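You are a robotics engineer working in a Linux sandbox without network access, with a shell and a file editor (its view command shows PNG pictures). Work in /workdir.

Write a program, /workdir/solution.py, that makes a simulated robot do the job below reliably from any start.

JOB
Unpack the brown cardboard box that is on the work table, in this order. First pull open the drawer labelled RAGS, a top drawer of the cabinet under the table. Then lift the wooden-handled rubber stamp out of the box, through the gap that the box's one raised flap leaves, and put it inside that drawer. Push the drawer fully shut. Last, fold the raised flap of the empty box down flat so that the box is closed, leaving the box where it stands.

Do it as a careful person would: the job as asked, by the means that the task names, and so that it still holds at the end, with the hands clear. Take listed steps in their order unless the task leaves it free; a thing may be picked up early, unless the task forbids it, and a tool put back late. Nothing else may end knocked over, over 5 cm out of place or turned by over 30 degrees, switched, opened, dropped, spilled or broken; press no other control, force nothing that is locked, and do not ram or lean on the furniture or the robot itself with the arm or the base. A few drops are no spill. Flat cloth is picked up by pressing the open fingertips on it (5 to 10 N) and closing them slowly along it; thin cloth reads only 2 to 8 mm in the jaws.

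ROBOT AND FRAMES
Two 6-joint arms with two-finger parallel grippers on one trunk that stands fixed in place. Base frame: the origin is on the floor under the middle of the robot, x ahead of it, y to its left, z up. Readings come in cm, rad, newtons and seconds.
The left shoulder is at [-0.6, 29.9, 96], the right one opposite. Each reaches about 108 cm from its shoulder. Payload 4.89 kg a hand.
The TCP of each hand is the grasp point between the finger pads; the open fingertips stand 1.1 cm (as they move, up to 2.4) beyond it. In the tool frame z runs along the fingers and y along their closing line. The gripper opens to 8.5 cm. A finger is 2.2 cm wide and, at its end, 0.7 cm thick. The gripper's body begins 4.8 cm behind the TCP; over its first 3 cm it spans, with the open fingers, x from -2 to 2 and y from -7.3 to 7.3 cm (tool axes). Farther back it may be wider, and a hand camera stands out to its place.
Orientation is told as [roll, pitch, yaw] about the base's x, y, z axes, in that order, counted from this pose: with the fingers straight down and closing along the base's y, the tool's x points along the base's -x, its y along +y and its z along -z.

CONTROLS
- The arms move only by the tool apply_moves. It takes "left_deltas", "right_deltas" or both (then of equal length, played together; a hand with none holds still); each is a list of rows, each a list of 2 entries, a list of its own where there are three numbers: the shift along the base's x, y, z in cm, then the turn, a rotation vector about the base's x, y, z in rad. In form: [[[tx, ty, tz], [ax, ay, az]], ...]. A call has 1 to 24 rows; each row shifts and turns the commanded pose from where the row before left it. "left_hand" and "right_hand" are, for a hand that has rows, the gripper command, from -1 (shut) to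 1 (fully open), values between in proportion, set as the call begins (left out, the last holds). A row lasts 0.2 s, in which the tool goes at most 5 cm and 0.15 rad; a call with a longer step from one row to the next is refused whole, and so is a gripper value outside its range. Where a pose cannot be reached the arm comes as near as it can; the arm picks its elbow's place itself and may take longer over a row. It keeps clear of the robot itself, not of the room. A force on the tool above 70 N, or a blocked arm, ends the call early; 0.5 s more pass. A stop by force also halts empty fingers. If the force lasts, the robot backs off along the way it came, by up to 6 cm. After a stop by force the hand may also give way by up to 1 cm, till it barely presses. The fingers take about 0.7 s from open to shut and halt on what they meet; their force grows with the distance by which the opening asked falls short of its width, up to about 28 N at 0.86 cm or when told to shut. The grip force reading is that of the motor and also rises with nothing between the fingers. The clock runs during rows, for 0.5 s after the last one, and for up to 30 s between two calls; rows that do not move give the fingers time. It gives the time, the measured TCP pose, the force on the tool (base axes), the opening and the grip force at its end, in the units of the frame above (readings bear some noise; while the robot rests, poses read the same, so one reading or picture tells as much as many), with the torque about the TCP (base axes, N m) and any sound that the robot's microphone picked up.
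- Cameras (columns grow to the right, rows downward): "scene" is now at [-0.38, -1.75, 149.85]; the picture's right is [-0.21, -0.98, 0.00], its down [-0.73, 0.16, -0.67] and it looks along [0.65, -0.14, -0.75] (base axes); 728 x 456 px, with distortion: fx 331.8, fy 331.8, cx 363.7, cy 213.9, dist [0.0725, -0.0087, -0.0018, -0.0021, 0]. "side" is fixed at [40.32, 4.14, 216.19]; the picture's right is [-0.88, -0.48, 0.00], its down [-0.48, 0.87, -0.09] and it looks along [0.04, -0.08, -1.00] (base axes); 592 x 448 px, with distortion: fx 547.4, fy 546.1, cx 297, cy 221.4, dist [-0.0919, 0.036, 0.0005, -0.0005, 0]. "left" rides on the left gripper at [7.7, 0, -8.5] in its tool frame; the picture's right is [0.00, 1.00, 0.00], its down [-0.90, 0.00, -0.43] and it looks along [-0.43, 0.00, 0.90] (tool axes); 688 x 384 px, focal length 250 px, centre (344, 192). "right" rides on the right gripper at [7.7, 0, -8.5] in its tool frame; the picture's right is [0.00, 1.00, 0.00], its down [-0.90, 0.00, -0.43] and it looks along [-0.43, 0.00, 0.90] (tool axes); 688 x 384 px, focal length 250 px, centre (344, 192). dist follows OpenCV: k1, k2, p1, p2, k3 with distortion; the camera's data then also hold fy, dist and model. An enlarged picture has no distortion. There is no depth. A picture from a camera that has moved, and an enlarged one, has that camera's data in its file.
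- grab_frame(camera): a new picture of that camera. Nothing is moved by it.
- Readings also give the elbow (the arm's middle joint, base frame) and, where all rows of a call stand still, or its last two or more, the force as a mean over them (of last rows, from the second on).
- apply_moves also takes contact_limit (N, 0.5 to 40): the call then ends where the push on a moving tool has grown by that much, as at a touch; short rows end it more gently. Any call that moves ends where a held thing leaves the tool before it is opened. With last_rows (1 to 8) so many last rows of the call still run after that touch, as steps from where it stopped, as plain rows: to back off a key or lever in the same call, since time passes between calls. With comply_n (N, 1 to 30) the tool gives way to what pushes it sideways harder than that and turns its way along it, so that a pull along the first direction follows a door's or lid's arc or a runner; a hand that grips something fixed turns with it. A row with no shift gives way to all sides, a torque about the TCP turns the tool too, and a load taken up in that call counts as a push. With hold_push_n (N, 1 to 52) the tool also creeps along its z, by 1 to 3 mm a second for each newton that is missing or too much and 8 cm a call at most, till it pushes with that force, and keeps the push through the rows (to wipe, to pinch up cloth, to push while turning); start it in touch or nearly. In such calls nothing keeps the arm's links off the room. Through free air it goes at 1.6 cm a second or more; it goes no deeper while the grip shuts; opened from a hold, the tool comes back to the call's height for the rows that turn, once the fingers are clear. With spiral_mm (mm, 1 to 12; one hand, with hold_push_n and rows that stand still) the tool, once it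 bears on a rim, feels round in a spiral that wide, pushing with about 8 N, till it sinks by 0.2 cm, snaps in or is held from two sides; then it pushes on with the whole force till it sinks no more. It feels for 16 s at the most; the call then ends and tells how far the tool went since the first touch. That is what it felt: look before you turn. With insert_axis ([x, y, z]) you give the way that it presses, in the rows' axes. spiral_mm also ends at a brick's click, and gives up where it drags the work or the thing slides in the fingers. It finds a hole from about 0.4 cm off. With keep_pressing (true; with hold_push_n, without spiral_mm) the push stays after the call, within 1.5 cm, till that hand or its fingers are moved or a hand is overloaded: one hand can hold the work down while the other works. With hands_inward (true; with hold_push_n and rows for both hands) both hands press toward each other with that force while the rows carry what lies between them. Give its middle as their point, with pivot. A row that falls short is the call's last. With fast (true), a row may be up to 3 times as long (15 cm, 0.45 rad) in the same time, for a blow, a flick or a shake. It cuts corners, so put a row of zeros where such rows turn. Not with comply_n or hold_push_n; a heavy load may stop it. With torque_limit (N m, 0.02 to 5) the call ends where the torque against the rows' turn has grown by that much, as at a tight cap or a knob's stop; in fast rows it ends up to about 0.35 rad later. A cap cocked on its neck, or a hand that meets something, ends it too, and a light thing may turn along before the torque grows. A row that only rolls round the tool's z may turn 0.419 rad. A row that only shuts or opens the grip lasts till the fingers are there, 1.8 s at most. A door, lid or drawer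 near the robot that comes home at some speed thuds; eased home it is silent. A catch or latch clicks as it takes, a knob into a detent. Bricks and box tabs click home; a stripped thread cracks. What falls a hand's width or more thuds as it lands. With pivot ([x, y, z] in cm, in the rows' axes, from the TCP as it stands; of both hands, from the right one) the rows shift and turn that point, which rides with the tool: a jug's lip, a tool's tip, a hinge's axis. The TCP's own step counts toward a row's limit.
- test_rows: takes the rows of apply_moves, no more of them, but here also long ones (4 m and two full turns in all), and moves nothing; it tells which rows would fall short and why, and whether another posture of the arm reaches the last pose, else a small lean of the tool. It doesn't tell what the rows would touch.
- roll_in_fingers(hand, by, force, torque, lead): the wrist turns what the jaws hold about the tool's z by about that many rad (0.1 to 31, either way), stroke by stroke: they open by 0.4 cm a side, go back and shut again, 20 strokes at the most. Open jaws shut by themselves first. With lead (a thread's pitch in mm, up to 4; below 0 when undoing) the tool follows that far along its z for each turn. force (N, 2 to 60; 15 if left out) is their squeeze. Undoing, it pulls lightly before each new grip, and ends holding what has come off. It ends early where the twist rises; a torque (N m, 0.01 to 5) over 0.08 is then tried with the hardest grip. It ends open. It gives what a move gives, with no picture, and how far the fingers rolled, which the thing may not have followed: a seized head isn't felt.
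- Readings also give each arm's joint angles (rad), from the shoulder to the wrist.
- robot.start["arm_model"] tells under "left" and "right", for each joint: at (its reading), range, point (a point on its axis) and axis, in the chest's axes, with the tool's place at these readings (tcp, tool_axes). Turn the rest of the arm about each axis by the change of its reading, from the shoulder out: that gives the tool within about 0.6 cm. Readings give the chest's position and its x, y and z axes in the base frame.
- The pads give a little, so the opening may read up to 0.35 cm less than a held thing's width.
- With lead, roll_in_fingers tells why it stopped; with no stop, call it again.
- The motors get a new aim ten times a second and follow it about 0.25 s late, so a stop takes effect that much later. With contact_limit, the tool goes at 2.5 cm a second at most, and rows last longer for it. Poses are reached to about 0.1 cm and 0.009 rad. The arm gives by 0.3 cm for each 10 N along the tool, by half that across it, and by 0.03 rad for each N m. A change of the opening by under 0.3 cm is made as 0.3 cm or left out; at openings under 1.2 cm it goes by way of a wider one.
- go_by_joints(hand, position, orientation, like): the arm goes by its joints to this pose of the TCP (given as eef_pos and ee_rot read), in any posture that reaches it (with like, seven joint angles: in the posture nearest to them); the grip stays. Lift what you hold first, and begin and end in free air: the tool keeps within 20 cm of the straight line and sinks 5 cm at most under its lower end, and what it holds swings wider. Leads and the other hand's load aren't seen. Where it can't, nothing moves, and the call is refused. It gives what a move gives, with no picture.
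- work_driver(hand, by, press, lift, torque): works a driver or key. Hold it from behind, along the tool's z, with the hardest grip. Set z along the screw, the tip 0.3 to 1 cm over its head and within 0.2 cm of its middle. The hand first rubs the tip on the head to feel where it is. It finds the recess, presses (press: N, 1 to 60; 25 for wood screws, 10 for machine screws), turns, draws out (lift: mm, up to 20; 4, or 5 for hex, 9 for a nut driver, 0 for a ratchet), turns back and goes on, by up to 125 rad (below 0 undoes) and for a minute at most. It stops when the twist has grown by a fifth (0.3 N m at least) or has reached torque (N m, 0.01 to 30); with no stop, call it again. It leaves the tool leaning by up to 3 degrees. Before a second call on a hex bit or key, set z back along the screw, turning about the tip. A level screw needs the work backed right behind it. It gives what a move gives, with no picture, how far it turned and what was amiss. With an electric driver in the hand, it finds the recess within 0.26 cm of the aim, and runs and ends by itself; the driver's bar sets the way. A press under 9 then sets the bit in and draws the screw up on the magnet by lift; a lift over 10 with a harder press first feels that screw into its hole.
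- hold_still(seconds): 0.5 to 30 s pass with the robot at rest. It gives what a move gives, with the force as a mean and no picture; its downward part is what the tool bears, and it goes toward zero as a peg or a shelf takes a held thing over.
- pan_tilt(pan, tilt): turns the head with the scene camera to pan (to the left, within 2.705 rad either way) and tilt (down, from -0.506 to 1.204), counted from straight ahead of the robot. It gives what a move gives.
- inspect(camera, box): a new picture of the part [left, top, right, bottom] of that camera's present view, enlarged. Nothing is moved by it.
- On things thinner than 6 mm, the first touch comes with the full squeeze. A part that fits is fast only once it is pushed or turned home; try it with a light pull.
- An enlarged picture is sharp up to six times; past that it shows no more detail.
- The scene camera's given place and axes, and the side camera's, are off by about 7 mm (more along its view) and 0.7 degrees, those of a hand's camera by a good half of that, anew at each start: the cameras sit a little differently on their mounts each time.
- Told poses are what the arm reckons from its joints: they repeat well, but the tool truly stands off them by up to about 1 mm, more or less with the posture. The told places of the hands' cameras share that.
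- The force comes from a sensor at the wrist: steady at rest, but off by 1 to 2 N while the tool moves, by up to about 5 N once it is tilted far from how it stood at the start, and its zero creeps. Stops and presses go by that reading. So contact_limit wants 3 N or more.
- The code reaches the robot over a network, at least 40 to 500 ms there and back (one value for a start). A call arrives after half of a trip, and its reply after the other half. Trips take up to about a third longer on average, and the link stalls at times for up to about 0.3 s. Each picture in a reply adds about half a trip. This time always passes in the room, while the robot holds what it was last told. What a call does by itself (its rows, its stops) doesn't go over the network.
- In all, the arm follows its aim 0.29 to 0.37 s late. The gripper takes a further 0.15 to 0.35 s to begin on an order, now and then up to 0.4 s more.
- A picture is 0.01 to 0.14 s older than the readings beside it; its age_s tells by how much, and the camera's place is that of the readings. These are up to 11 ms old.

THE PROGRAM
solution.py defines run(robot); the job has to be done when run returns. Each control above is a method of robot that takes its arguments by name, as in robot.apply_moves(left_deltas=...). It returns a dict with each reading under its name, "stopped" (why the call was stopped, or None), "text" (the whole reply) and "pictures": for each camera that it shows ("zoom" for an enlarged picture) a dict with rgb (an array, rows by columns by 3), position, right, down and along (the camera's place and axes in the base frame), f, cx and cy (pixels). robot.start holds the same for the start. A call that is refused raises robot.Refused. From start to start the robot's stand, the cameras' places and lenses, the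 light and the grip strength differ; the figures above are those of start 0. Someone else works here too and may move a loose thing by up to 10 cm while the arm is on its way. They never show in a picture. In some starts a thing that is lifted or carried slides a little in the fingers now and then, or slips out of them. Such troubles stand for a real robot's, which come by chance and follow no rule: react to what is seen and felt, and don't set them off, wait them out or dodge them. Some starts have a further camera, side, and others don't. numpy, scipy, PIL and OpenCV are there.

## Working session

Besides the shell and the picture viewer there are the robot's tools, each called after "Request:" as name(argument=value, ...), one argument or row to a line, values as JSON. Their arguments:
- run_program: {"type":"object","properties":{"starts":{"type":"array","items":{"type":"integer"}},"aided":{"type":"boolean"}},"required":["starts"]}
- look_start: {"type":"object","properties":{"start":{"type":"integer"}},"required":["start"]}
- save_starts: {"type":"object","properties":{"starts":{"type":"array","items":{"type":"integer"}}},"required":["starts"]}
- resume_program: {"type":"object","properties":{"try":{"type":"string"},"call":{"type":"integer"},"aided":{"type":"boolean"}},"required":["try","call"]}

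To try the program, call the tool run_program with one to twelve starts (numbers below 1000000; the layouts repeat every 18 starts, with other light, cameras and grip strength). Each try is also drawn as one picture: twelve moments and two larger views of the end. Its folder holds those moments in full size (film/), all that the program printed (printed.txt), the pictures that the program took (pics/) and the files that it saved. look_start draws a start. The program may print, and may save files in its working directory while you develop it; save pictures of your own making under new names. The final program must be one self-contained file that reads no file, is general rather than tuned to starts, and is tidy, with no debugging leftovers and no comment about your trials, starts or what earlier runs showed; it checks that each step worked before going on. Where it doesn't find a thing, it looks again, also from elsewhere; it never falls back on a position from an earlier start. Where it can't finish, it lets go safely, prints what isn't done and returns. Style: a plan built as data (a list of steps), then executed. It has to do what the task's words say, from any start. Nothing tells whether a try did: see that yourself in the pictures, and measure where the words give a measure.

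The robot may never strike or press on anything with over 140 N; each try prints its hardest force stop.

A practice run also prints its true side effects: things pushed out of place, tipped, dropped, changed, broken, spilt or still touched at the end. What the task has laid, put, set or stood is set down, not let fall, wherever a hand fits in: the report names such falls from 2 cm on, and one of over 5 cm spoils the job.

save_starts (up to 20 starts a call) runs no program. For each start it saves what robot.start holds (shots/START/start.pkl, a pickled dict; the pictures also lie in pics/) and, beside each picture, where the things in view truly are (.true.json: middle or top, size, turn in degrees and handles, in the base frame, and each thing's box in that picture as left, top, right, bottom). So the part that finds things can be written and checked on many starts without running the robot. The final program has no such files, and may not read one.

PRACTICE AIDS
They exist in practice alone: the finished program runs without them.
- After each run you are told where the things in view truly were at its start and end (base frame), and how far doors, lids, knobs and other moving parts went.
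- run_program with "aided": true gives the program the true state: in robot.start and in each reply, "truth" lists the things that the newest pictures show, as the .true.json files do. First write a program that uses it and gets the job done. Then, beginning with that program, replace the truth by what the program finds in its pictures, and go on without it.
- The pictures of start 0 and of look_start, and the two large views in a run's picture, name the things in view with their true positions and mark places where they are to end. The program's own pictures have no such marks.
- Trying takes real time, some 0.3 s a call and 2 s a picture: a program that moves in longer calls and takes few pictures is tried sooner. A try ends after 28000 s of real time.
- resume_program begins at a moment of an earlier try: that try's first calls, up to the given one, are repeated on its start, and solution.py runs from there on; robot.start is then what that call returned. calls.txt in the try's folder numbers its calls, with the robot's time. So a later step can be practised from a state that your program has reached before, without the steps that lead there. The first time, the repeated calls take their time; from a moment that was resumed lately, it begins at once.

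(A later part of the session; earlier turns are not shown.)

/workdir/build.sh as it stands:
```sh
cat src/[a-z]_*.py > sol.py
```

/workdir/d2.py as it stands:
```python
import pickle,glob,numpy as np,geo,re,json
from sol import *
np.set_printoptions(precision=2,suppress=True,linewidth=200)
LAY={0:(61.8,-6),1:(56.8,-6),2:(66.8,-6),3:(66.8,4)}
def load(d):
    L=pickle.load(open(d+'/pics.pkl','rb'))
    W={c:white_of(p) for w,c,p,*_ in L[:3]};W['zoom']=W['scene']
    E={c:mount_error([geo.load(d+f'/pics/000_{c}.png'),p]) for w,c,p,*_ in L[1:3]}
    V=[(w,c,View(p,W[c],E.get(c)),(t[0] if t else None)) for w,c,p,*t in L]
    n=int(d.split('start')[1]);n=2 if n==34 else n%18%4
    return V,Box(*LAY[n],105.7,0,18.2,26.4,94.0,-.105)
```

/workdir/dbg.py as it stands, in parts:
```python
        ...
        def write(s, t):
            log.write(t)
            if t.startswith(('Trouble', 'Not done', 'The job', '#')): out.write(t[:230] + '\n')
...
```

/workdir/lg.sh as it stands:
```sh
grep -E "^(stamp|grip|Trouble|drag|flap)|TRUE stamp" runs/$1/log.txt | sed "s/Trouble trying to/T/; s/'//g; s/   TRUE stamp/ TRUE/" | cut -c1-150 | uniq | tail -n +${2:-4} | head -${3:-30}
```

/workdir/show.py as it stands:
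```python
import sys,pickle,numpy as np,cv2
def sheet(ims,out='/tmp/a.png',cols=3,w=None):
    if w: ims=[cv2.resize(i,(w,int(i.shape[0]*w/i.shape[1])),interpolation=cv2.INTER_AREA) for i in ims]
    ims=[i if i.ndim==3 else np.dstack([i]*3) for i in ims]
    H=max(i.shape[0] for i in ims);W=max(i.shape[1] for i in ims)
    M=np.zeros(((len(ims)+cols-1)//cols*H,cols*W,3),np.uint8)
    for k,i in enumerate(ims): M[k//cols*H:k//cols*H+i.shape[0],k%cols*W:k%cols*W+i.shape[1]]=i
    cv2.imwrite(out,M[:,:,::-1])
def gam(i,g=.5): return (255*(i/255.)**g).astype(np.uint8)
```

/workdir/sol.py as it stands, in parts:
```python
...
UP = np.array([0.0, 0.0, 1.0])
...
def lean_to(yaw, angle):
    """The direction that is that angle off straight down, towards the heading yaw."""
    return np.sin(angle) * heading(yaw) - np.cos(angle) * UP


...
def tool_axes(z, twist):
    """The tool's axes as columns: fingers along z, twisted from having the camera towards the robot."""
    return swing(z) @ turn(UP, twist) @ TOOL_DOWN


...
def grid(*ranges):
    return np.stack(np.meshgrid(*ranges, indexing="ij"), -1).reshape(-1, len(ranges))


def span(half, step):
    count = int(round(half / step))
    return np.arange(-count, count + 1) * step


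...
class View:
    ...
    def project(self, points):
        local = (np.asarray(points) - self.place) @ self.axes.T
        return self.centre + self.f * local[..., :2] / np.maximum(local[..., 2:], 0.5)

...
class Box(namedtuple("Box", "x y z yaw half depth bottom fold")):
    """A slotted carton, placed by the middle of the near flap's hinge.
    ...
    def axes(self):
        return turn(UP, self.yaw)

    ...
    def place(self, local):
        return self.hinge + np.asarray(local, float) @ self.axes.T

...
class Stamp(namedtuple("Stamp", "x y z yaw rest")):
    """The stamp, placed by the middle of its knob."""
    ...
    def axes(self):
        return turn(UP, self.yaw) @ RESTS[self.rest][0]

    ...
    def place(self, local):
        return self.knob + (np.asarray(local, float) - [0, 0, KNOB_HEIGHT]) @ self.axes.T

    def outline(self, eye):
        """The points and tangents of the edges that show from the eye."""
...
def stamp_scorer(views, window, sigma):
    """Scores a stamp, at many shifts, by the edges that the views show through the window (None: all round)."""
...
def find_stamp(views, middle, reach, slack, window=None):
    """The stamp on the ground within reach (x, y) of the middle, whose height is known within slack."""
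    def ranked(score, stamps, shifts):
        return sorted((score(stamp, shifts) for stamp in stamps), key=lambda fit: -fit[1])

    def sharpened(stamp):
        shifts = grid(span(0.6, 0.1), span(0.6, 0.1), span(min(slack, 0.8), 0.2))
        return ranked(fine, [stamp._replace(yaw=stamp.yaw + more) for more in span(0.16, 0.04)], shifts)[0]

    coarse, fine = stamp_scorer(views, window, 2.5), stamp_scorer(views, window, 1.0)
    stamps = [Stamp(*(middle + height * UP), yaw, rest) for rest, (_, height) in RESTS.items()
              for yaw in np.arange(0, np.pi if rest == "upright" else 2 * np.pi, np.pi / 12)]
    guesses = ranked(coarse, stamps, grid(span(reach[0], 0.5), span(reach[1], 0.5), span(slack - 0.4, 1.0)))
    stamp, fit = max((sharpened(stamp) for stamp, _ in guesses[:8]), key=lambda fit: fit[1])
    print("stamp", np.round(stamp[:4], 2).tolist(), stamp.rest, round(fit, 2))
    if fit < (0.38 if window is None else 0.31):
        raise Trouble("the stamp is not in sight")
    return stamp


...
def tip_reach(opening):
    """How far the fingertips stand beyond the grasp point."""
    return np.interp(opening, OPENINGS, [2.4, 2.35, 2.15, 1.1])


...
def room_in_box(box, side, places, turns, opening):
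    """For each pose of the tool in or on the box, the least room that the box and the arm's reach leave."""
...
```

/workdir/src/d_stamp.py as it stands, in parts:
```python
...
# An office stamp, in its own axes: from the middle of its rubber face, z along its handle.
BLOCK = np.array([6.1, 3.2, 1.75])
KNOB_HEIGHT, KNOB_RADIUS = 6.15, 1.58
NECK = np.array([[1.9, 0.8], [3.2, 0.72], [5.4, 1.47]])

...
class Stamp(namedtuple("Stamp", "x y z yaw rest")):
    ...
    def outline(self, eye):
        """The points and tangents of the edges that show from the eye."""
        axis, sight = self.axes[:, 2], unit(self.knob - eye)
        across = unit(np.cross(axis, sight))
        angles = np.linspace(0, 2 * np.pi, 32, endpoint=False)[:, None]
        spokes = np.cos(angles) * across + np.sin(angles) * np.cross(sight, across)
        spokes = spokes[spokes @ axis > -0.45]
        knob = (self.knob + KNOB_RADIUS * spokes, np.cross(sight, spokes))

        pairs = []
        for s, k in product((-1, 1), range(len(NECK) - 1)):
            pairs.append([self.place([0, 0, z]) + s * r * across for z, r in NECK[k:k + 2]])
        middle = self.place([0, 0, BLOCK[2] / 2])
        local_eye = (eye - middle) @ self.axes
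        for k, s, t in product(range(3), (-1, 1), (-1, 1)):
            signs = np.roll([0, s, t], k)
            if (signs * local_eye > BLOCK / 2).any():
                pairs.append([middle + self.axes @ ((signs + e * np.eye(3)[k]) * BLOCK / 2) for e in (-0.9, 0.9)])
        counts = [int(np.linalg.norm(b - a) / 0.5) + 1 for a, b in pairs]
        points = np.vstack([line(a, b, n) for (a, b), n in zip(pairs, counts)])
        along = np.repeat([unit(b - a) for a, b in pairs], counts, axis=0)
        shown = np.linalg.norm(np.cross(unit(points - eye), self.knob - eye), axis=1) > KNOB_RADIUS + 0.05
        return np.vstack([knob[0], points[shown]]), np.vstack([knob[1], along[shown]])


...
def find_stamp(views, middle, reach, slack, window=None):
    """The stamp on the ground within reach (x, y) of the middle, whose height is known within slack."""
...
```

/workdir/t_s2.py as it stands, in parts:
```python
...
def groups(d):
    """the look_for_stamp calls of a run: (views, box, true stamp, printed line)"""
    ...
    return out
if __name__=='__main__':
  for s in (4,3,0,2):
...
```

```bash
cd /workdir && for s in 0 2 3 4; do echo == $s; sh lg.sh 019_start$s 4 17 | grep -v "^T "; done; echo; grep -A12 "^drag" runs/019_start0/log.txt | grep "t=" | cut -c1-190 | head -14;  echo; grep -B3 "met something" runs/019_start2/log.txt | grep "t=" | cut -c1-190 | head -6
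```

```text
== 0
 TRUE{centre: [68.3, -2.5, 96.2], yaw: -17.0, tilt: 89, handles: [[68.9, -0.4, 96.2]]}
stamp [68.93, -0.42, 96.02, 2.84] on its side 0.45
grip [[69.27, -6.05, 99.17], [0.0, 0.0, -1.0]] 2.58 3.0 -0.83
stamp [68.99, -0.36, 96.02, 2.84] on its side 0.44
grip [[68.84, -0.61, 97.18], [0.12, 0.21, -0.97]] 1.6 4.0 -0.97
drag [[69.33, -5.99, 100.02], [0.0, 0.0, -1.0], [68.73, -10.56, 99.74], [0.08, -0.46, -0.88]] 1.57
 TRUE{centre: [68.2, -2.9, 96.2], yaw: -14.0, tilt: 89, handles: [[68.7, -0.7, 96.2]]}
stamp [68.78, -0.77, 96.02, 2.88] on its side 0.44
grip [[67.42, -5.86, 99.17], [0.0, 0.0, -1.0]] 2.58 3.0 -0.95
drag [[69.35, -6.38, 100.02], [0.0, 0.0, -1.0], [68.95, -10.55, 99.74], [0.08, -0.46, -0.88]] 1.56
 TRUE{centre: [66.5, -13.7, 96.2], yaw: -27.0, tilt: 89, handles: [[67.5, -11.8, 96.2]]}
stamp [63.0, -3.18, 96.42, 1.49] on its end 0.24
== 2
 TRUE{centre: [74.5, -0.9, 96.2], yaw: -10.0, tilt: 89, handles: [[74.9, 1.3, 96.2]]}
stamp [75.01, 1.34, 95.94, 2.96] on its side 0.46
grip [[73.87, -4.17, 99.05], [0.12, 0.21, -0.97]] 2.72 3.0 -1.32
stamp [75.05, 1.37, 95.94, 2.96] on its side 0.45
grip [[74.97, 0.95, 97.06], [0.06, 0.35, -0.93]] 1.61 4.0 -1.36
drag [[74.09, -3.82, 99.94], [0.0, 0.0, -1.0], [72.84, -10.37, 99.78], [-0.06, -0.35, -0.93]] 1.57
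 TRUE{centre: [73.4, -7.2, 96.1], yaw: -11.0, tilt: 89, handles: [[73.8, -5.1, 96.2]]}
stamp [73.99, -5.24, 96.34, 2.96] on its side 0.4
grip [[73.99, -5.24, 97.54], [0.0, 0.0, -1.0]] 2.02 4.0 -0.12
 TRUE{centre: [73.5, -7.2, 96.2], yaw: -11.0, tilt: 89, handles: [[73.9, -5.1, 96.2]]}
stamp [74.03, -5.22, 96.34, 2.96] on its side 0.41
grip [[74.03, -5.22, 97.54], [0.0, 0.0, -1.0]] 2.02 4.0 -0.02
== 3
 TRUE{centre: [73.1, 9.2, 96.2], yaw: 23.0, tilt: 89, handles: [[72.2, 11.2, 96.2]]}
stamp [71.99, 11.23, 95.61, 3.59] on its side 0.45
grip [[74.32, 6.1, 98.72], [-0.04, 0.24, -0.97]] -2.45 3.0 -0.66
stamp [72.1, 11.2, 95.61, 3.59] on its side 0.38
grip [[74.43, 6.06, 98.72], [-0.04, 0.24, -0.97]] -2.44 3.0 -0.65
drag [[72.35, 6.04, 99.69], [-0.09, 0.08, -0.99], [73.67, 0.07, 99.55], [-0.06, -0.35, -0.93]] 1.57
 TRUE{centre: [74.2, 2.8, 96.2], yaw: 26.0, tilt: 89, handles: [[73.2, 4.8, 96.2]]}
stamp [73.28, 4.97, 95.81, 3.63] on its side 0.36
grip [[73.38, 4.79, 97.5], [-0.06, 0.11, -0.99]] -1.04 4.0 0.05
 TRUE{centre: [74.3, 2.8, 96.2], yaw: 26.0, tilt: 89, handles: [[73.3, 4.8, 96.2]]}
stamp [73.25, 4.91, 95.61, 3.63] on its side 0.35
grip [[73.25, 4.91, 96.81], [0.0, 0.0, -1.0]] -1.05 4.0 -0.18
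drag [[73.25, 4.91, 99.59], [0.0, 0.0, -1.0], [73.65, 4.21, 99.59], [0.0, 0.0, -1.0]] -1.57
== 4
 TRUE{centre: [65.3, -10.4, 96.2], yaw: -23.0, tilt: 89, handles: [[64.4, -12.4, 96.2]]}
stamp [64.52, -12.51, 96.1, 5.86] on its side 0.38
grip [[65.21, -6.75, 99.2], [-0.23, -0.08, -0.97]] 2.44 3.0 -0.68
stamp [64.45, -12.5, 96.1, 5.88] on its side 0.42
grip [[66.56, -7.46, 99.24], [-0.02, -0.12, -0.99]] 2.44 3.0 -0.9
drag [[68.36, -8.43, 100.1], [0.0, 0.0, -1.0], [71.7, -2.75, 99.82], [0.36, 0.3, -0.88]] -1.57
 TRUE{centre: [66.9, -8.2, 96.2], yaw: -23.0, tilt: 89, handles: [[66.1, -10.2, 96.2]]}
stamp [66.41, -6.88, 96.5, 3.14] on its side 0.39
grip [[66.8, -6.74, 98.15], [-0.23, -0.08, -0.97]] 2.16 4.0 0.06
stamp [66.16, -6.9, 96.5, 3.1] on its side 0.36
grip [[66.55, -6.76, 98.15], [-0.23, -0.08, -0.97]] 2.17 4.0 0.05
stamp [66.36, -6.89, 96.5, 3.14] on its side 0.38

  t=136.7 apply r n=6 {'right_hand': -1.0} at [68.64, -6.09, 110.6] [0.0, 0.004, 1.569] F [-0.1, -0.2, -0.8] op 0.0 
  t=139.4 apply r n=9 {} at [69.37, -5.98, 103.43] [0.004, -0.002, 1.564] F [-0.1, -0.5, -0.2] op 0.0 
  t=143.2 apply r n=17 {'contact_limit': 3.5} at [69.34, -5.99, 100.24] [0.002, -0.002, 1.564] F [0.2, 0.0, 0.0] op 0.0 stopped in row 15 (right hand): the force on the tool changed by as mu
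  t=146.5 apply r n=12 {'hold_push_n': 3} at [68.78, -10.67, 99.52] [-0.094, 0.475, 1.541] F [0.7, 0.0, -1.1] op 0.0 
  t=148.5 apply r n=5 {'contact_limit': 8} at [68.6, -9.82, 101.29] [-0.094, 0.476, 1.541] F [0.7, -1.0, -1.7] op 0.0 
  t=152.8 apply r n=17 {'contact_limit': 8} at [68.63, -6.07, 108.58] [-0.003, 0.002, 1.565] F [0.0, -0.4, -0.3] op 0.0 
  t=155.3 apply r n=8 {} at [67.64, -6.06, 128.41] [-0.344, -0.001, 1.566] F [0.6, 0.0, -0.4] op 0.0 
  t=156.8 apply r n=3 {} at [63.57, -11.99, 128.41] [-0.355, -0.005, 1.574] F [2.0, -0.1, -0.6] op 0.0 
  t=159.2 apply r n=5 {} at [68.58, -2.09, 128.43] [-0.351, 0.007, 1.574] F [1.3, -0.4, -0.4] op 0.0 
  t=169.9 apply r n=6 {'right_hand': -1.0} at [68.6, -6.03, 110.52] [0.002, 0.004, 1.566] F [0.6, -0.3, -0.5] op 0.0 
  t=172.6 apply r n=9 {} at [69.3, -6.42, 103.53] [0.002, 0.004, 1.567] F [0.4, -0.3, 0.0] op 0.0 
  t=176.6 apply r n=18 {'contact_limit': 3.5} at [69.29, -6.41, 100.17] [0.0, 0.004, 1.566] F [-0.2, 0.1, 0.4] op 0.0 stopped in row 16 (right hand): the force on the tool changed by as much
  t=179.7 apply r n=11 {'hold_push_n': 3} at [68.93, -10.66, 99.66] [-0.093, 0.477, 1.543] F [0.0, -0.3, -0.9] op 0.0 
  t=181.8 apply r n=5 {'contact_limit': 8} at [68.79, -9.75, 101.44] [-0.094, 0.477, 1.543] F [-0.2, -0.5, -1.7] op 0.0 

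  t=165.3 apply r n=2 {'right_hand': -0.06} at [73.62, -6.0, 108.88] [0.003, 0.004, 2.019] F [0.4, 0.2, -0.6] op 4.03 
  t=168.1 apply r n=10 {} at [74.1, -5.18, 101.14] [0.0, -0.005, 2.019] F [0.7, 0.1, -0.3] op 4.03 
  t=170.0 apply r n=11 {'contact_limit': 4} at [74.01, -5.25, 99.83] [0.0, -0.003, 2.019] F [0.5, 0.3, -0.5] op 4.03 stopped in row 6 (right hand): the force on the tool changed by as much a
  t=191.3 apply r n=2 {'right_hand': -0.06} at [73.74, -6.02, 108.95] [0.003, 0.002, 2.021] F [0.7, 0.0, -0.6] op 4.03 
  t=194.1 apply r n=10 {} at [74.02, -5.2, 100.98] [-0.003, -0.001, 2.021] F [0.2, 0.3, -1.0] op 4.03 
  t=196.4 apply r n=10 {'contact_limit': 4} at [74.01, -5.17, 98.99] [-0.009, -0.004, 2.021] F [0.5, 0.4, -1.2] op 4.03 stopped in row 8 (right hand): the force on the tool changed by as muc
```

```bash
cd /workdir && cat > t.py <<'EOF'
from t_s2 import *
from show import *
def draw(v,st,col,im):
    for p in v.project(st.outline(v.place)[0]): cv2.circle(im,tuple(np.round(p*3).astype(int)),1,col,-1)
G=groups('runs/019_start4')
views,box,T,l=G[3];print(l,T)
S=Stamp(*json.loads(l[6:l.index(']')+1]),'on its side')
ims=[]
for v in views:
    im=cv2.resize(gam(np.clip(v.rgb*170,0,255),.6),None,fx=3,fy=3,interpolation=cv2.INTER_CUBIC)
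    draw(v,T,(0,255,0),im);draw(v,S,(255,0,0),im)
    c=(v.project(T.place([0,0,3]))*3).astype(int);ims.append(im[max(c[1]-200,0):c[1]+200,max(c[0]-220,0):c[0]+220])
sheet(ims,cols=4)
f=stamp_scorer(views[1:],box.gap_corners,1.)
print(f(T,grid(span(.4,.1),span(.4,.1),span(.4,.2))),f(S,np.zeros((1,3))))
B=Box(66.8,-6,105.7,0,18.2,26.4,94.1,-.8)
for z in (99.83,98.99,97.54): print(z,room_in_box(B,-1,np.array([[74.01,-5.2,z]]),tool_axes(-UP,2.019)[None],4.03))
EOF
python t.py
```

```text
stamp [66.41, -6.88, 96.5, 3.14] on its side 0.39 Stamp(x=np.float64(66.1), y=np.float64(-10.2), z=np.float64(96.2), yaw=np.float64(-0.3805063771123698), rest='on its side')
(Stamp(x=np.float64(66.19999999999999), y=np.float64(-10.2), z=np.float64(95.8), yaw=np.float64(-0.3805063771123698), rest='on its side'), np.float64(0.3297278443397864)) (Stamp(x=np.float64(66.41), y=np.float64(-6.88), z=np.float64(96.5), yaw=3.14, rest='on its side'), np.float64(0.3867909144915904))
99.83 [-0.04]
98.99 [-0.31]
97.54 [-0.42]
```

View /tmp/a.png

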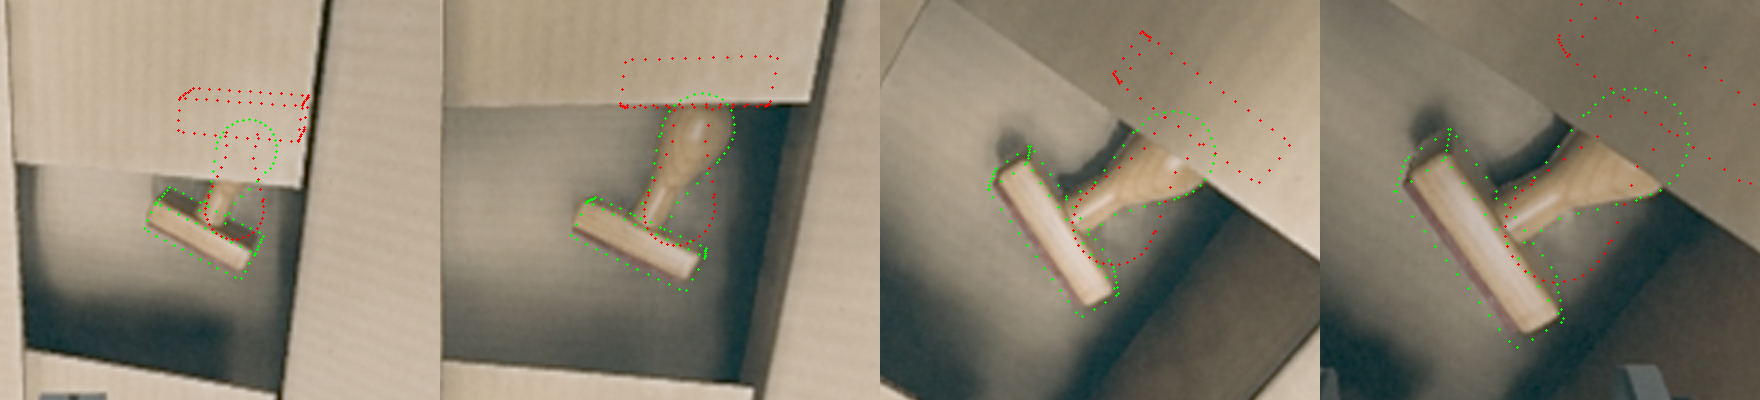

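```bash
cd /workdir && for s in 0 2 3 4; do echo == $s; grep -E "^box|TRUE  flap" runs/019_start$s/log.txt | sed "s/'//g" | cut -c1-150 | head -9; done; grep -B1 -A8 "^grip" runs/019_start4/log.txt | grep "t=" | cut -c1-170 | sed -n 8,30p
```

```text
== 0
   TRUE  flap{centre: [61.1, -6.0, 112.2], handles: [[60.5, -6.0, 118.2]], pivot: [61.8, -6.0, 105.7]}
box [61.88, -6.1, 105.58, -0.0, 18.25, 26.67, 94.64, -0.12] 0.52
box [61.86, -6.06, 105.58, -0.01, 18.25, 26.67, 94.14, -0.09] 0.5
   TRUE  flap{centre: [57.3, -6.0, 110.4], handles: [[53.1, -6.0, 114.7]], pivot: [61.8, -6.0, 105.7]}
box [61.92, -6.01, 105.58, -0.01, 18.25, 26.67, 94.14, -0.77] 0.49
box [61.92, -6.0, 105.58, -0.01, 18.25, 26.67, 94.14, -0.77] 0.49
box [61.93, -6.04, 105.58, -0.0, 18.25, 26.67, 94.14, -0.77] 0.48
box [61.93, -6.01, 105.58, -0.01, 18.25, 26.67, 94.14, -0.78] 0.49
box [61.91, -6.05, 105.58, -0.01, 18.25, 26.67, 94.14, -0.76] 0.47
== 2
   TRUE  flap{centre: [66.1, -6.0, 112.2], handles: [[65.5, -6.0, 118.2]], pivot: [66.8, -6.0, 105.7]}
box [66.91, -6.04, 105.59, -0.0, 18.29, 26.71, 94.56, -0.12] 0.5
box [66.93, -6.04, 105.59, -0.0, 18.29, 26.71, 94.06, -0.12] 0.49
   TRUE  flap{centre: [62.3, -6.0, 110.5], handles: [[58.2, -6.0, 114.8]], pivot: [66.8, -6.0, 105.7]}
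box [66.97, -6.03, 105.59, 0.0, 18.29, 26.71, 94.06, -0.76] 0.47
box [66.92, -5.96, 105.59, -0.01, 18.29, 26.71, 94.06, -0.84] 0.45
   TRUE  flap{centre: [62.4, -6.0, 110.4], handles: [[58.3, -6.0, 114.7]], pivot: [66.9, -6.0, 105.7]}
box [67.06, -5.99, 105.59, -0.0, 18.29, 26.71, 94.06, -0.75] 0.47
   TRUE  flap{centre: [62.6, -5.9, 110.4], handles: [[58.4, -5.9, 114.7]], pivot: [67.1, -6.0, 105.7]}
== 3
   TRUE  flap{centre: [66.1, 4.0, 112.2], handles: [[65.5, 4.0, 118.2]], pivot: [66.8, 4.0, 105.7]}
box [66.87, 4.25, 105.27, -0.0, 18.3, 26.74, 94.43, -0.12] 0.5
box [66.8, 4.28, 105.27, -0.0, 18.3, 26.74, 93.73, -0.09] 0.49
   TRUE  flap{centre: [62.2, 4.0, 110.4], handles: [[58.0, 4.0, 114.6]], pivot: [66.8, 4.0, 105.7]}
box [66.82, 4.18, 105.27, 0.0, 18.3, 26.74, 93.73, -0.77] 0.45
box [66.9, 4.14, 105.27, 0.0, 18.3, 26.74, 93.73, -0.78] 0.45
   TRUE  flap{centre: [62.3, 4.0, 110.3], handles: [[58.0, 4.0, 114.5]], pivot: [66.9, 4.0, 105.7]}
box [66.97, 4.23, 105.27, -0.0, 18.3, 26.74, 93.73, -0.79] 0.44
box [66.99, 4.21, 105.27, -0.0, 18.3, 26.74, 93.73, -0.79] 0.45
== 4
   TRUE  flap{centre: [61.1, -6.0, 112.2], handles: [[60.5, -6.0, 118.2]], pivot: [61.8, -6.0, 105.7]}
box [61.96, -6.12, 105.52, -0.0, 18.31, 26.73, 94.32, -0.13] 0.48
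box [61.94, -6.11, 105.52, -0.0, 18.31, 26.73, 94.22, -0.13] 0.48
   TRUE  flap{centre: [57.3, -6.0, 110.4], handles: [[53.2, -6.0, 114.7]], pivot: [61.8, -6.0, 105.7]}
box [61.97, -6.09, 105.52, -0.0, 18.31, 26.73, 94.22, -0.77] 0.48
   TRUE  flap{centre: [56.2, -6.0, 109.0], handles: [[51.0, -6.0, 112.0]], pivot: [61.8, -6.0, 105.7]}
box [62.03, -6.05, 105.52, -0.0, 18.31, 26.73, 94.22, -1.1] 0.47
box [61.98, -6.11, 105.52, 0.0, 18.31, 26.73, 94.22, -1.19] 0.46
box [61.98, -6.11, 105.52, 0.0, 18.31, 26.73, 94.22, -1.18] 0.46
  t=74.4 apply r n=11 {} at [68.67, -6.15, 106.31] [0.003, 0.002, 1.571] F [-0.1, -0.1, 0.6] op 0.0 stopped in row 11 (right hand): the held thing left the tool; the comm
  t=92.5 apply r n=19 {'right_hand': -1.0} at [68.7, -6.1, 118.87] [-0.003, 0.0, 0.003] F [-0.5, -0.7, -0.7] op 0.0 
  t=97.6 apply r n=22 {} at [54.53, -6.08, 117.04] [-0.003, 0.0, 0.003] F [-0.3, -0.2, 0.2] op 0.0 
  t=99.6 apply r n=6 {} at [68.58, -6.16, 118.88] [-0.003, 0.002, 0.003] F [-0.6, -0.3, 0.0] op 0.0 
  t=101.1 apply r n=4 {} at [67.61, -6.15, 128.4] [0.002, -0.344, 0.004] F [-0.8, 0.4, 0.5] op 0.0 
  t=104.7 apply r n=14 {} at [63.69, -12.21, 128.45] [-0.351, -0.007, 1.571] F [-1.3, 0.2, 0.7] op 0.0 
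  t=120.5 apply r n=24 {'right_hand': -1.0} at [68.68, -6.12, 110.02] [0.0, 0.001, -0.633] F [-0.1, -0.7, -0.3] op 0.0 
  t=122.8 apply r n=8 {'right_hand': -1.0} at [68.67, -6.11, 110.44] [-0.002, 0.002, -1.564] F [-0.8, -0.7, 0.4] op 0.0 
  t=125.5 apply r n=10 {} at [68.4, -8.4, 103.64] [0.005, 0.002, -1.571] F [0.0, -0.5, 0.2] op 0.0 
  t=129.6 apply r n=18 {'contact_limit': 3.5} at [68.37, -8.38, 99.98] [0.005, 0.002, -1.571] F [-0.8, -0.3, 1.5] op 0.0 stopped in row 17 (right hand): the force on the 
  t=133.8 apply r n=17 {'hold_push_n': 3} at [71.58, -2.92, 100.49] [0.384, 0.307, -1.513] F [-1.7, -0.2, 0.9] op 0.0 
  t=135.5 apply r n=5 {'contact_limit': 8} at [70.86, -3.54, 102.2] [0.384, 0.307, -1.513] F [-1.6, -0.1, 0.0] op 0.0 
  t=159.9 apply r n=1 {'right_hand': -0.06} at [68.69, -6.02, 108.85] [0.004, 0.003, 2.161] F [-0.4, -1.1, 0.7] op 4.0 
  t=162.6 apply r n=10 {} at [67.57, -6.42, 101.57] [0.232, -0.058, 2.155] F [0.6, -1.0, -0.5] op 4.0 
  t=164.5 apply r n=11 {'contact_limit': 4} at [67.33, -6.53, 100.4] [0.23, -0.056, 2.156] F [0.7, -0.8, 0.4] op 4.0 stopped in row 7 (right hand): the force on the tool 
  t=166.3 apply r n=5 {'contact_limit': 8} at [67.79, -6.41, 102.28] [0.232, -0.058, 2.156] F [1.0, -0.1, -0.8] op 4.0 
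  t=169.6 apply r n=13 {'contact_limit': 8} at [68.67, -6.02, 108.5] [0.004, 0.004, 2.161] F [0.2, -0.1, -0.4] op 4.0 
  t=172.0 apply r n=8 {} at [67.69, -5.97, 128.47] [-0.297, 0.19, 2.134] F [-1.2, 0.3, 0.4] op 4.0 
  t=173.7 apply r n=5 {} at [63.72, -12.07, 128.41] [-0.351, 0.0, 1.571] F [-0.7, 0.5, 1.0] op 4.0 
  t=184.5 apply r n=1 {'right_hand': -0.06} at [68.64, -6.08, 108.86] [-0.001, 0.005, 2.169] F [0.3, -0.5, 0.3] op 4.0 
  t=187.2 apply r n=10 {} at [67.4, -6.47, 101.58] [0.239, -0.057, 2.157] F [0.7, -0.4, -0.4] op 4.0 
  t=189.1 apply r n=11 {'contact_limit': 4} at [67.16, -6.59, 100.41] [0.239, -0.056, 2.157] F [1.6, -0.4, 0.2] op 4.0 stopped in row 6 (right hand): the force on the too
  t=190.8 apply r n=5 {'contact_limit': 8} at [67.52, -6.41, 102.34] [0.241, -0.058, 2.158] F [0.8, -1.4, -1.0] op 4.0 
```

```bash
cd /workdir && grep -o '"name": "rubber stamp"[^}]*' -r shots/0/pics/*.true.json | head -1 | cut -c1-400; cat > t_fit.py <<'EOF'
from t_s2 import *
import sol
D=[]
for r in ('018','019'):
  for s in (0,2,3,4):
    seen=set()
    for views,box,T,l in groups(f'runs/{r}_start{s}'):
        if len(views)!=4 or T is None or T.z<90: continue
        key=(round(T.x),round(T.y),round(views[-1].axes[0,1]))
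        if key in seen: continue
        seen.add(key)
        D.append((views[2:],stamp_scorer(views[2:],box.gap_corners,1.),T))
print(len(D),sum(T.rest!='upright' for _,_,T in D))
SH=grid(span(.3,.1),span(.3,.1),span(.2,.2))
def ev():
    r=[max(f(T._replace(yaw=T.yaw+d),SH)[1] for d in(-.03,0,.03)) for _,f,T in D]
    r=np.array(r);u=np.array([T.rest=='upright' for _,_,T in D])
    return r[u].mean(),r[~u].mean()
print('base',np.round(ev(),3))
for name,arr,idx,vals in [('len',sol.BLOCK,0,[5.6,5.8,6.0,6.2]),('wid',sol.BLOCK,1,[2.7,2.9,3.1,3.3]),('thick',sol.BLOCK,2,[1.55,1.65,1.75,1.85,1.95]),('r0',sol.NECK,(0,1),[.6,.7,.8,.9]),('r1',sol.NECK,(1,1),[.55,.65,.75,.85]),('z1',sol.NECK,(1,0),[2.9,3.2,3.5,3.8]),('r2',sol.NECK,(2,1),[1.25,1.35,1.45,1.55])]:
    res=[]
    for v in vals: arr[idx]=v;res.append(ev())
    res=np.array(res);arr[idx]=vals[res.sum(1).argmax()];print(name,vals,np.round(res.T,3).tolist())
for r in (1.4,1.5,1.6):
    sol.KNOB_RADIUS=r;print(r,np.round(ev(),3))
EOF
python t_fit.py
```

```text
shots/0/pics/000_left.true.json:"name": "rubber stamp", "centre": [69.0, -6.0, 98.5], "size": [6.2, 3.2, 7.8], "yaw": 0.0, "tilt": 0, "foot_top_z": [94.6, 102.4], "handles": [[69.0, -6.0, 100.7]]
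28 19
base [0.41 0.34]
len [5.6, 5.8, 6.0, 6.2] [[0.374, 0.396, 0.407, 0.403], [0.337, 0.345, 0.345, 0.339]]
wid [2.7, 2.9, 3.1, 3.3] [[0.438, 0.432, 0.417, 0.396], [0.363, 0.357, 0.349, 0.341]]
thick [1.55, 1.65, 1.75, 1.85, 1.95] [[0.451, 0.446, 0.438, 0.431, 0.425], [0.399, 0.383, 0.363, 0.334, 0.309]]
r0 [0.6, 0.7, 0.8, 0.9] [[0.45, 0.451, 0.451, 0.447], [0.399, 0.399, 0.399, 0.396]]
r1 [0.55, 0.65, 0.75, 0.85] [[0.45, 0.451, 0.451, 0.451], [0.399, 0.401, 0.398, 0.392]]
z1 [2.9, 3.2, 3.5, 3.8] [[0.45, 0.451, 0.451, 0.451], [0.4, 0.401, 0.404, 0.4]]
r2 [1.25, 1.35, 1.45, 1.55] [[0.451, 0.451, 0.451, 0.451], [0.402, 0.404, 0.403, 0.402]]
1.4 [0.4 0.4]
1.5 [0.43 0.4 ]
1.6 [0.45 0.4 ]
```

```bash
cd /workdir && python - <<'EOF'
s=open('src/d_stamp.py').read()
s=s.replace('''BLOCK = np.array([6.1, 3.2, 1.75])
''','''BLOCK = np.array([6.2, 3.2, 1.8])
BEVELLED, BEVELLED_MIDDLE = np.array([5.9, 2.8, 1.5]), np.array([0.9])
''')
s=s.replace('''        middle = self.place([0, 0, BLOCK[2] / 2])
        local_eye''','''        middle = self.place([0, 0, BEVELLED_MIDDLE[0]])
        local_eye''')
s=s.replace("(signs * local_eye > BLOCK / 2)","(signs * local_eye > BEVELLED / 2)").replace("np.eye(3)[k]) * BLOCK / 2)","np.eye(3)[k]) * BEVELLED / 2)")
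s=s.replace("NECK = np.array([[1.9, 0.8], [3.2, 0.72], [5.4, 1.47]])","NECK = np.array([[1.9, 0.72], [3.4, 0.68], [5.4, 1.4]])")
open('src/d_stamp.py','w').write(s)
s=open('t_fit.py').read()
a=s.index("for name,arr");b=s.index("    res=[]")
s=s[:a]+"B,M=sol.BEVELLED,sol.BEVELLED_MIDDLE\nfor name,arr,idx,vals in [('mid',M,0,[.7,.8,.9,1,1.1]),('thick',B,2,[1.1,1.2,1.3,1.4,1.5,1.6]),('mid',M,0,[.7,.8,.9,1,1.1]),('wid',B,1,[2.3,2.5,2.7,2.9]),('len',B,0,[5.5,5.7,5.9,6.1]),('r1',sol.NECK,(1,1),[.6,.7,.8]),('r2',sol.NECK,(2,1),[1.25,1.35,1.45,1.55])]:\n"+s[b:]
s=s.replace("(1.4,1.5,1.6)","(1.5,1.58,1.65)")
open('t_fit.py','w').write(s)
EOF
sh build.sh; python t_fit.py
```

```text
28 19
base [0.45 0.4 ]
mid [0.7, 0.8, 0.9, 1, 1.1] [[0.448, 0.447, 0.446, 0.445, 0.441], [0.407, 0.406, 0.402, 0.396, 0.386]]
thick [1.1, 1.2, 1.3, 1.4, 1.5, 1.6] [[0.459, 0.453, 0.452, 0.45, 0.448, 0.446], [0.401, 0.411, 0.411, 0.41, 0.407, 0.396]]
mid [0.7, 0.8, 0.9, 1, 1.1] [[0.453, 0.455, 0.455, 0.454, 0.451], [0.411, 0.42, 0.421, 0.419, 0.412]]
wid [2.3, 2.5, 2.7, 2.9] [[0.445, 0.454, 0.453, 0.45], [0.425, 0.423, 0.422, 0.42]]
len [5.5, 5.7, 5.9, 6.1] [[0.399, 0.432, 0.454, 0.461], [0.398, 0.415, 0.423, 0.425]]
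r1 [0.6, 0.7, 0.8] [[0.461, 0.461, 0.461], [0.423, 0.425, 0.421]]
r2 [1.25, 1.35, 1.45, 1.55] [[0.461, 0.461, 0.461, 0.461], [0.425, 0.425, 0.425, 0.424]]
1.5 [0.45 0.43]
1.58 [0.46 0.42]
1.65 [0.45 0.42]
```

```bash
cd /workdir && python - <<'EOF'
s=open('src/d_stamp.py').read()
s=s.replace('''BLOCK = np.array([6.2, 3.2, 1.8])
BEVELLED, BEVELLED_MIDDLE = np.array([5.9, 2.8, 1.5]), np.array([0.9])
''','''BLOCK = np.array([6.2, 3.2, 1.75])
BLOCK_WITHIN_BEVELS = np.array([6.1, 2.7, 1.3])
''')
s=s.replace("BEVELLED_MIDDLE[0]","BLOCK[2] / 2")
s=s.replace('''        middle = self.place([0, 0, BLOCK[2] / 2])
        local_eye''','''        middle, half = self.place([0, 0, BLOCK[2] / 2]), BLOCK_WITHIN_BEVELS / 2
        local_eye''').replace("BEVELLED / 2","half")
open('src/d_stamp.py','w').write(s)
EOF
sh build.sh; cat > t_s3.py <<'EOF'
from t_s2 import *
from multiprocessing import Pool
import io,contextlib
cv2.setNumThreads(1)
def one(d):
    out=[];seen=set()
    for n,(views,box,T,l) in enumerate(groups(d)):
        key=(round(T.x),round(T.y),round(views[-1].axes[0,1]),len(views))
        if key in seen: continue
        seen.add(key)
        if len(views)==4 and T.z>90: a=(views[1:],box.place([box.flap/2+3,0,.4-box.height]),(9,13),1.6 if n==0 else .2,box.gap_corners);k='gap' if abs(views[-1].axes[0,1])<.9 else 'under'
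        elif len(views)==2 and T.z>90: a=(views,box.place([box.flap,0,0]),(box.flap,box.half),.4);k='lid'
        elif len(views)==2: a=(views,np.array([T.x,T.y,75.7]),(4,4),2.4);k='placed'
        else: a=(views[2:],np.array([box.x-18.3,box.y+1.5,75.7]),(9,18),.8);k='drawer'
        b=io.StringIO()
        with contextlib.redirect_stdout(b):
            try: find_stamp(*a)
            except Trouble: pass
        l=b.getvalue();p=np.array(json.loads(l[6:l.index(']')+1]));e=p-T[:4];e[3]=(e[3]+np.pi/2)%np.pi-np.pi/2
        out.append((k,l[l.index(']')+2:].strip(),np.round(e,1).tolist(),d[5:]))
    return out
if __name__=='__main__':
    R=sum(Pool(8).map(one,[f'runs/{r}_start{s}' for r in('018','019') for s in(0,2,3,4)]),[])
    for k in ('gap','under','placed','lid','drawer'):
        good=[r for r in R if r[0]==k and np.abs(r[2][:2]).max()<.6];bad=[r for r in R if r[0]==k and r not in good]
        for rest in ('upright','side'):
            g=[r for r in good if rest in r[1]]
            if g: print(k,rest,'good',sorted(float(r[1].split()[-1]) for r in g),'mean err',np.mean([r[2] for r in g],0),'max',np.abs([r[2] for r in g]).max(0))
        print(k,'bad',[(r[1],r[3]) if k in('gap','under') else r[1][-4:] for r in bad])
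EOF
nproc; python t_s3.py
```

```text
2
gap upright good [0.43, 0.43, 0.46, 0.47, 0.47, 0.48, 0.48, 0.48, 0.49] mean err [0.04 0.06 0.08 0.  ] max [0.1 0.2 0.2 0. ]
gap side good [0.43, 0.44, 0.44, 0.44, 0.44, 0.47, 0.49, 0.5, 0.51, 0.52, 0.52, 0.53, 0.54] mean err [ 0.09  0.05 -0.21  0.  ] max [0.4 0.3 0.7 0. ]
gap bad [('on its end 0.27', '019_start0')]
under side good [0.35, 0.46, 0.47, 0.49, 0.5] mean err [-0.04  0.   -0.28  0.  ] max [0.1 0.2 0.5 0. ]
under bad []
placed side good [0.53] mean err [-0.1  0.1 -0.6  0. ] max [0.1 0.1 0.6 0. ]
placed bad []
lid bad ['0.26', '0.28', '0.22', '0.26']
drawer bad ['0.21', '0.21', '0.26', '0.21']
```

```bash
cd /workdir && sed -i 's/if fit < (0.38 if window is None else 0.31):/if fit < 0.34:/' src/d_stamp.py && sh build.sh && cat > t_g2.py <<'EOF'
from sol import *
import sys
box=Box(66.8,-6,105.7,0,18.2,26.4,94.1,-.8);side=-1
leans=[(0.,0.),*product(np.radians(np.arange(0,360,20)),np.radians([4,8,13,19,26]))]
def rmap(h,opening,twists,xs,ys):
    turns=np.array([tool_axes(lean_to(*l),np.radians(t)) for l,t in product(leans,twists)])
    print('h',h,'opening',opening,'twists',twists[0],twists[-1],' rows x, cols y',ys)
    for x in xs:
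        row=[]
        for y in ys:
            tip=box.gap_middle+[x,y,0];tip[2]=94.6+h
            r=room_in_box(box,side,tip-tip_reach(opening)*turns[:,:,2],turns,opening);b=r.argmax()
            row.append(f"{r[b]:4.1f}/{twists[b%len(twists)]:<4d}")
        print(f'{x:4.1f}',' '.join(row))
rmap(2.6,0,[-120,-105,-90,-75,-60,60,75,90,105,120],[-4,-3,-2,-1,0,1,2,3,4],[0,2,4,5,6,7])
rmap(1.15,3.9,list(range(52,130,6)),[-2,-1,-.5,0,.5,1,2],[-3,-2,-1,0,1,2,3])
rmap(2.3,2.8,list(range(46,136,8)),[-3,-2,-1,0,1,2,3],[-4,-3,-2,0,2,3,4])
EOF
python t_g2.py
```

```text
h 2.6 opening 0 twists -120 120  rows x, cols y [0, 2, 4, 5, 6, 7]
-4.0  0.1/-60   0.6/60    0.3/-90  -0.1/-90  -0.7/-90  -1.4/-90 
-3.0  0.6/-60   0.6/-90   0.3/-90   0.3/-90  -0.4/-90  -1.0/-90 
-2.0  0.6/-120  0.6/-90   0.2/-90   0.3/-105  0.0/-90  -0.9/-90 
-1.0  0.6/-60   0.7/-120  0.5/-90   0.1/-90   0.1/-90  -0.5/-90 
 0.0  0.5/120   0.5/-60   0.2/-90   0.1/-90  -0.2/-90  -0.5/-90 
 1.0  0.7/-120  0.6/-120  0.3/-90   0.1/-90   0.3/-90  -0.5/-90 
 2.0  0.5/-105  0.5/-105  0.2/-75   0.2/-90   0.0/-90  -0.7/-90 
 3.0  0.4/-120  0.6/-60   0.2/-75   0.1/-90  -0.3/-90  -1.0/-90 
 4.0  0.5/-120  0.6/120   0.3/-90   0.1/-90  -0.7/-90  -1.3/-90 
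h 1.15 opening 3.9 twists 52 124  rows x, cols y [-3, -2, -1, 0, 1, 2, 3]
-2.0  0.2/100   0.2/88    0.2/82    0.3/58    0.4/58    0.1/88   -0.0/76  
-1.0  0.2/100   0.1/82    0.2/124   0.2/64    0.3/58    0.1/70    0.0/76  
-0.5  0.2/88    0.1/94    0.2/124   0.3/58    0.2/58    0.1/70    0.0/76  
 0.0  0.1/88    0.1/94    0.2/58    0.3/124   0.2/58    0.1/70    0.0/76  
 0.5  0.1/100   0.1/94    0.1/58    0.1/124   0.1/88    0.1/88    0.0/76  
 1.0  0.0/94    0.1/94    0.2/58    0.2/124   0.3/124  -0.2/112  -0.2/76  
 2.0 -0.2/70    0.0/58    0.0/124   0.1/124   0.2/124  -0.1/124  -0.2/106 
h 2.3 opening 2.8 twists 46 134  rows x, cols y [-4, -3, -2, 0, 2, 3, 4]
-3.0  0.2/110   0.1/86    0.3/118   0.2/54    0.3/62    0.1/54   -0.1/86  
-2.0  0.0/86    0.1/118   0.2/118   0.3/62    0.2/62    0.1/54    0.0/94  
-1.0  0.0/86    0.1/94    0.3/126   0.3/62    0.3/54    0.1/86   -0.0/78  
 0.0  0.0/86    0.1/86    0.2/62    0.4/126   0.2/118   0.1/94    0.0/94  
 1.0 -0.0/94   -0.0/94    0.3/54    0.3/126   0.3/126  -0.0/86   -0.0/86  
 2.0  0.1/94    0.1/70    0.3/62    0.2/126   0.3/118   0.1/110   0.1/86  
 3.0 -0.1/94    0.0/62    0.2/54    0.2/126   0.2/126   0.1/126  -0.1/94  
```

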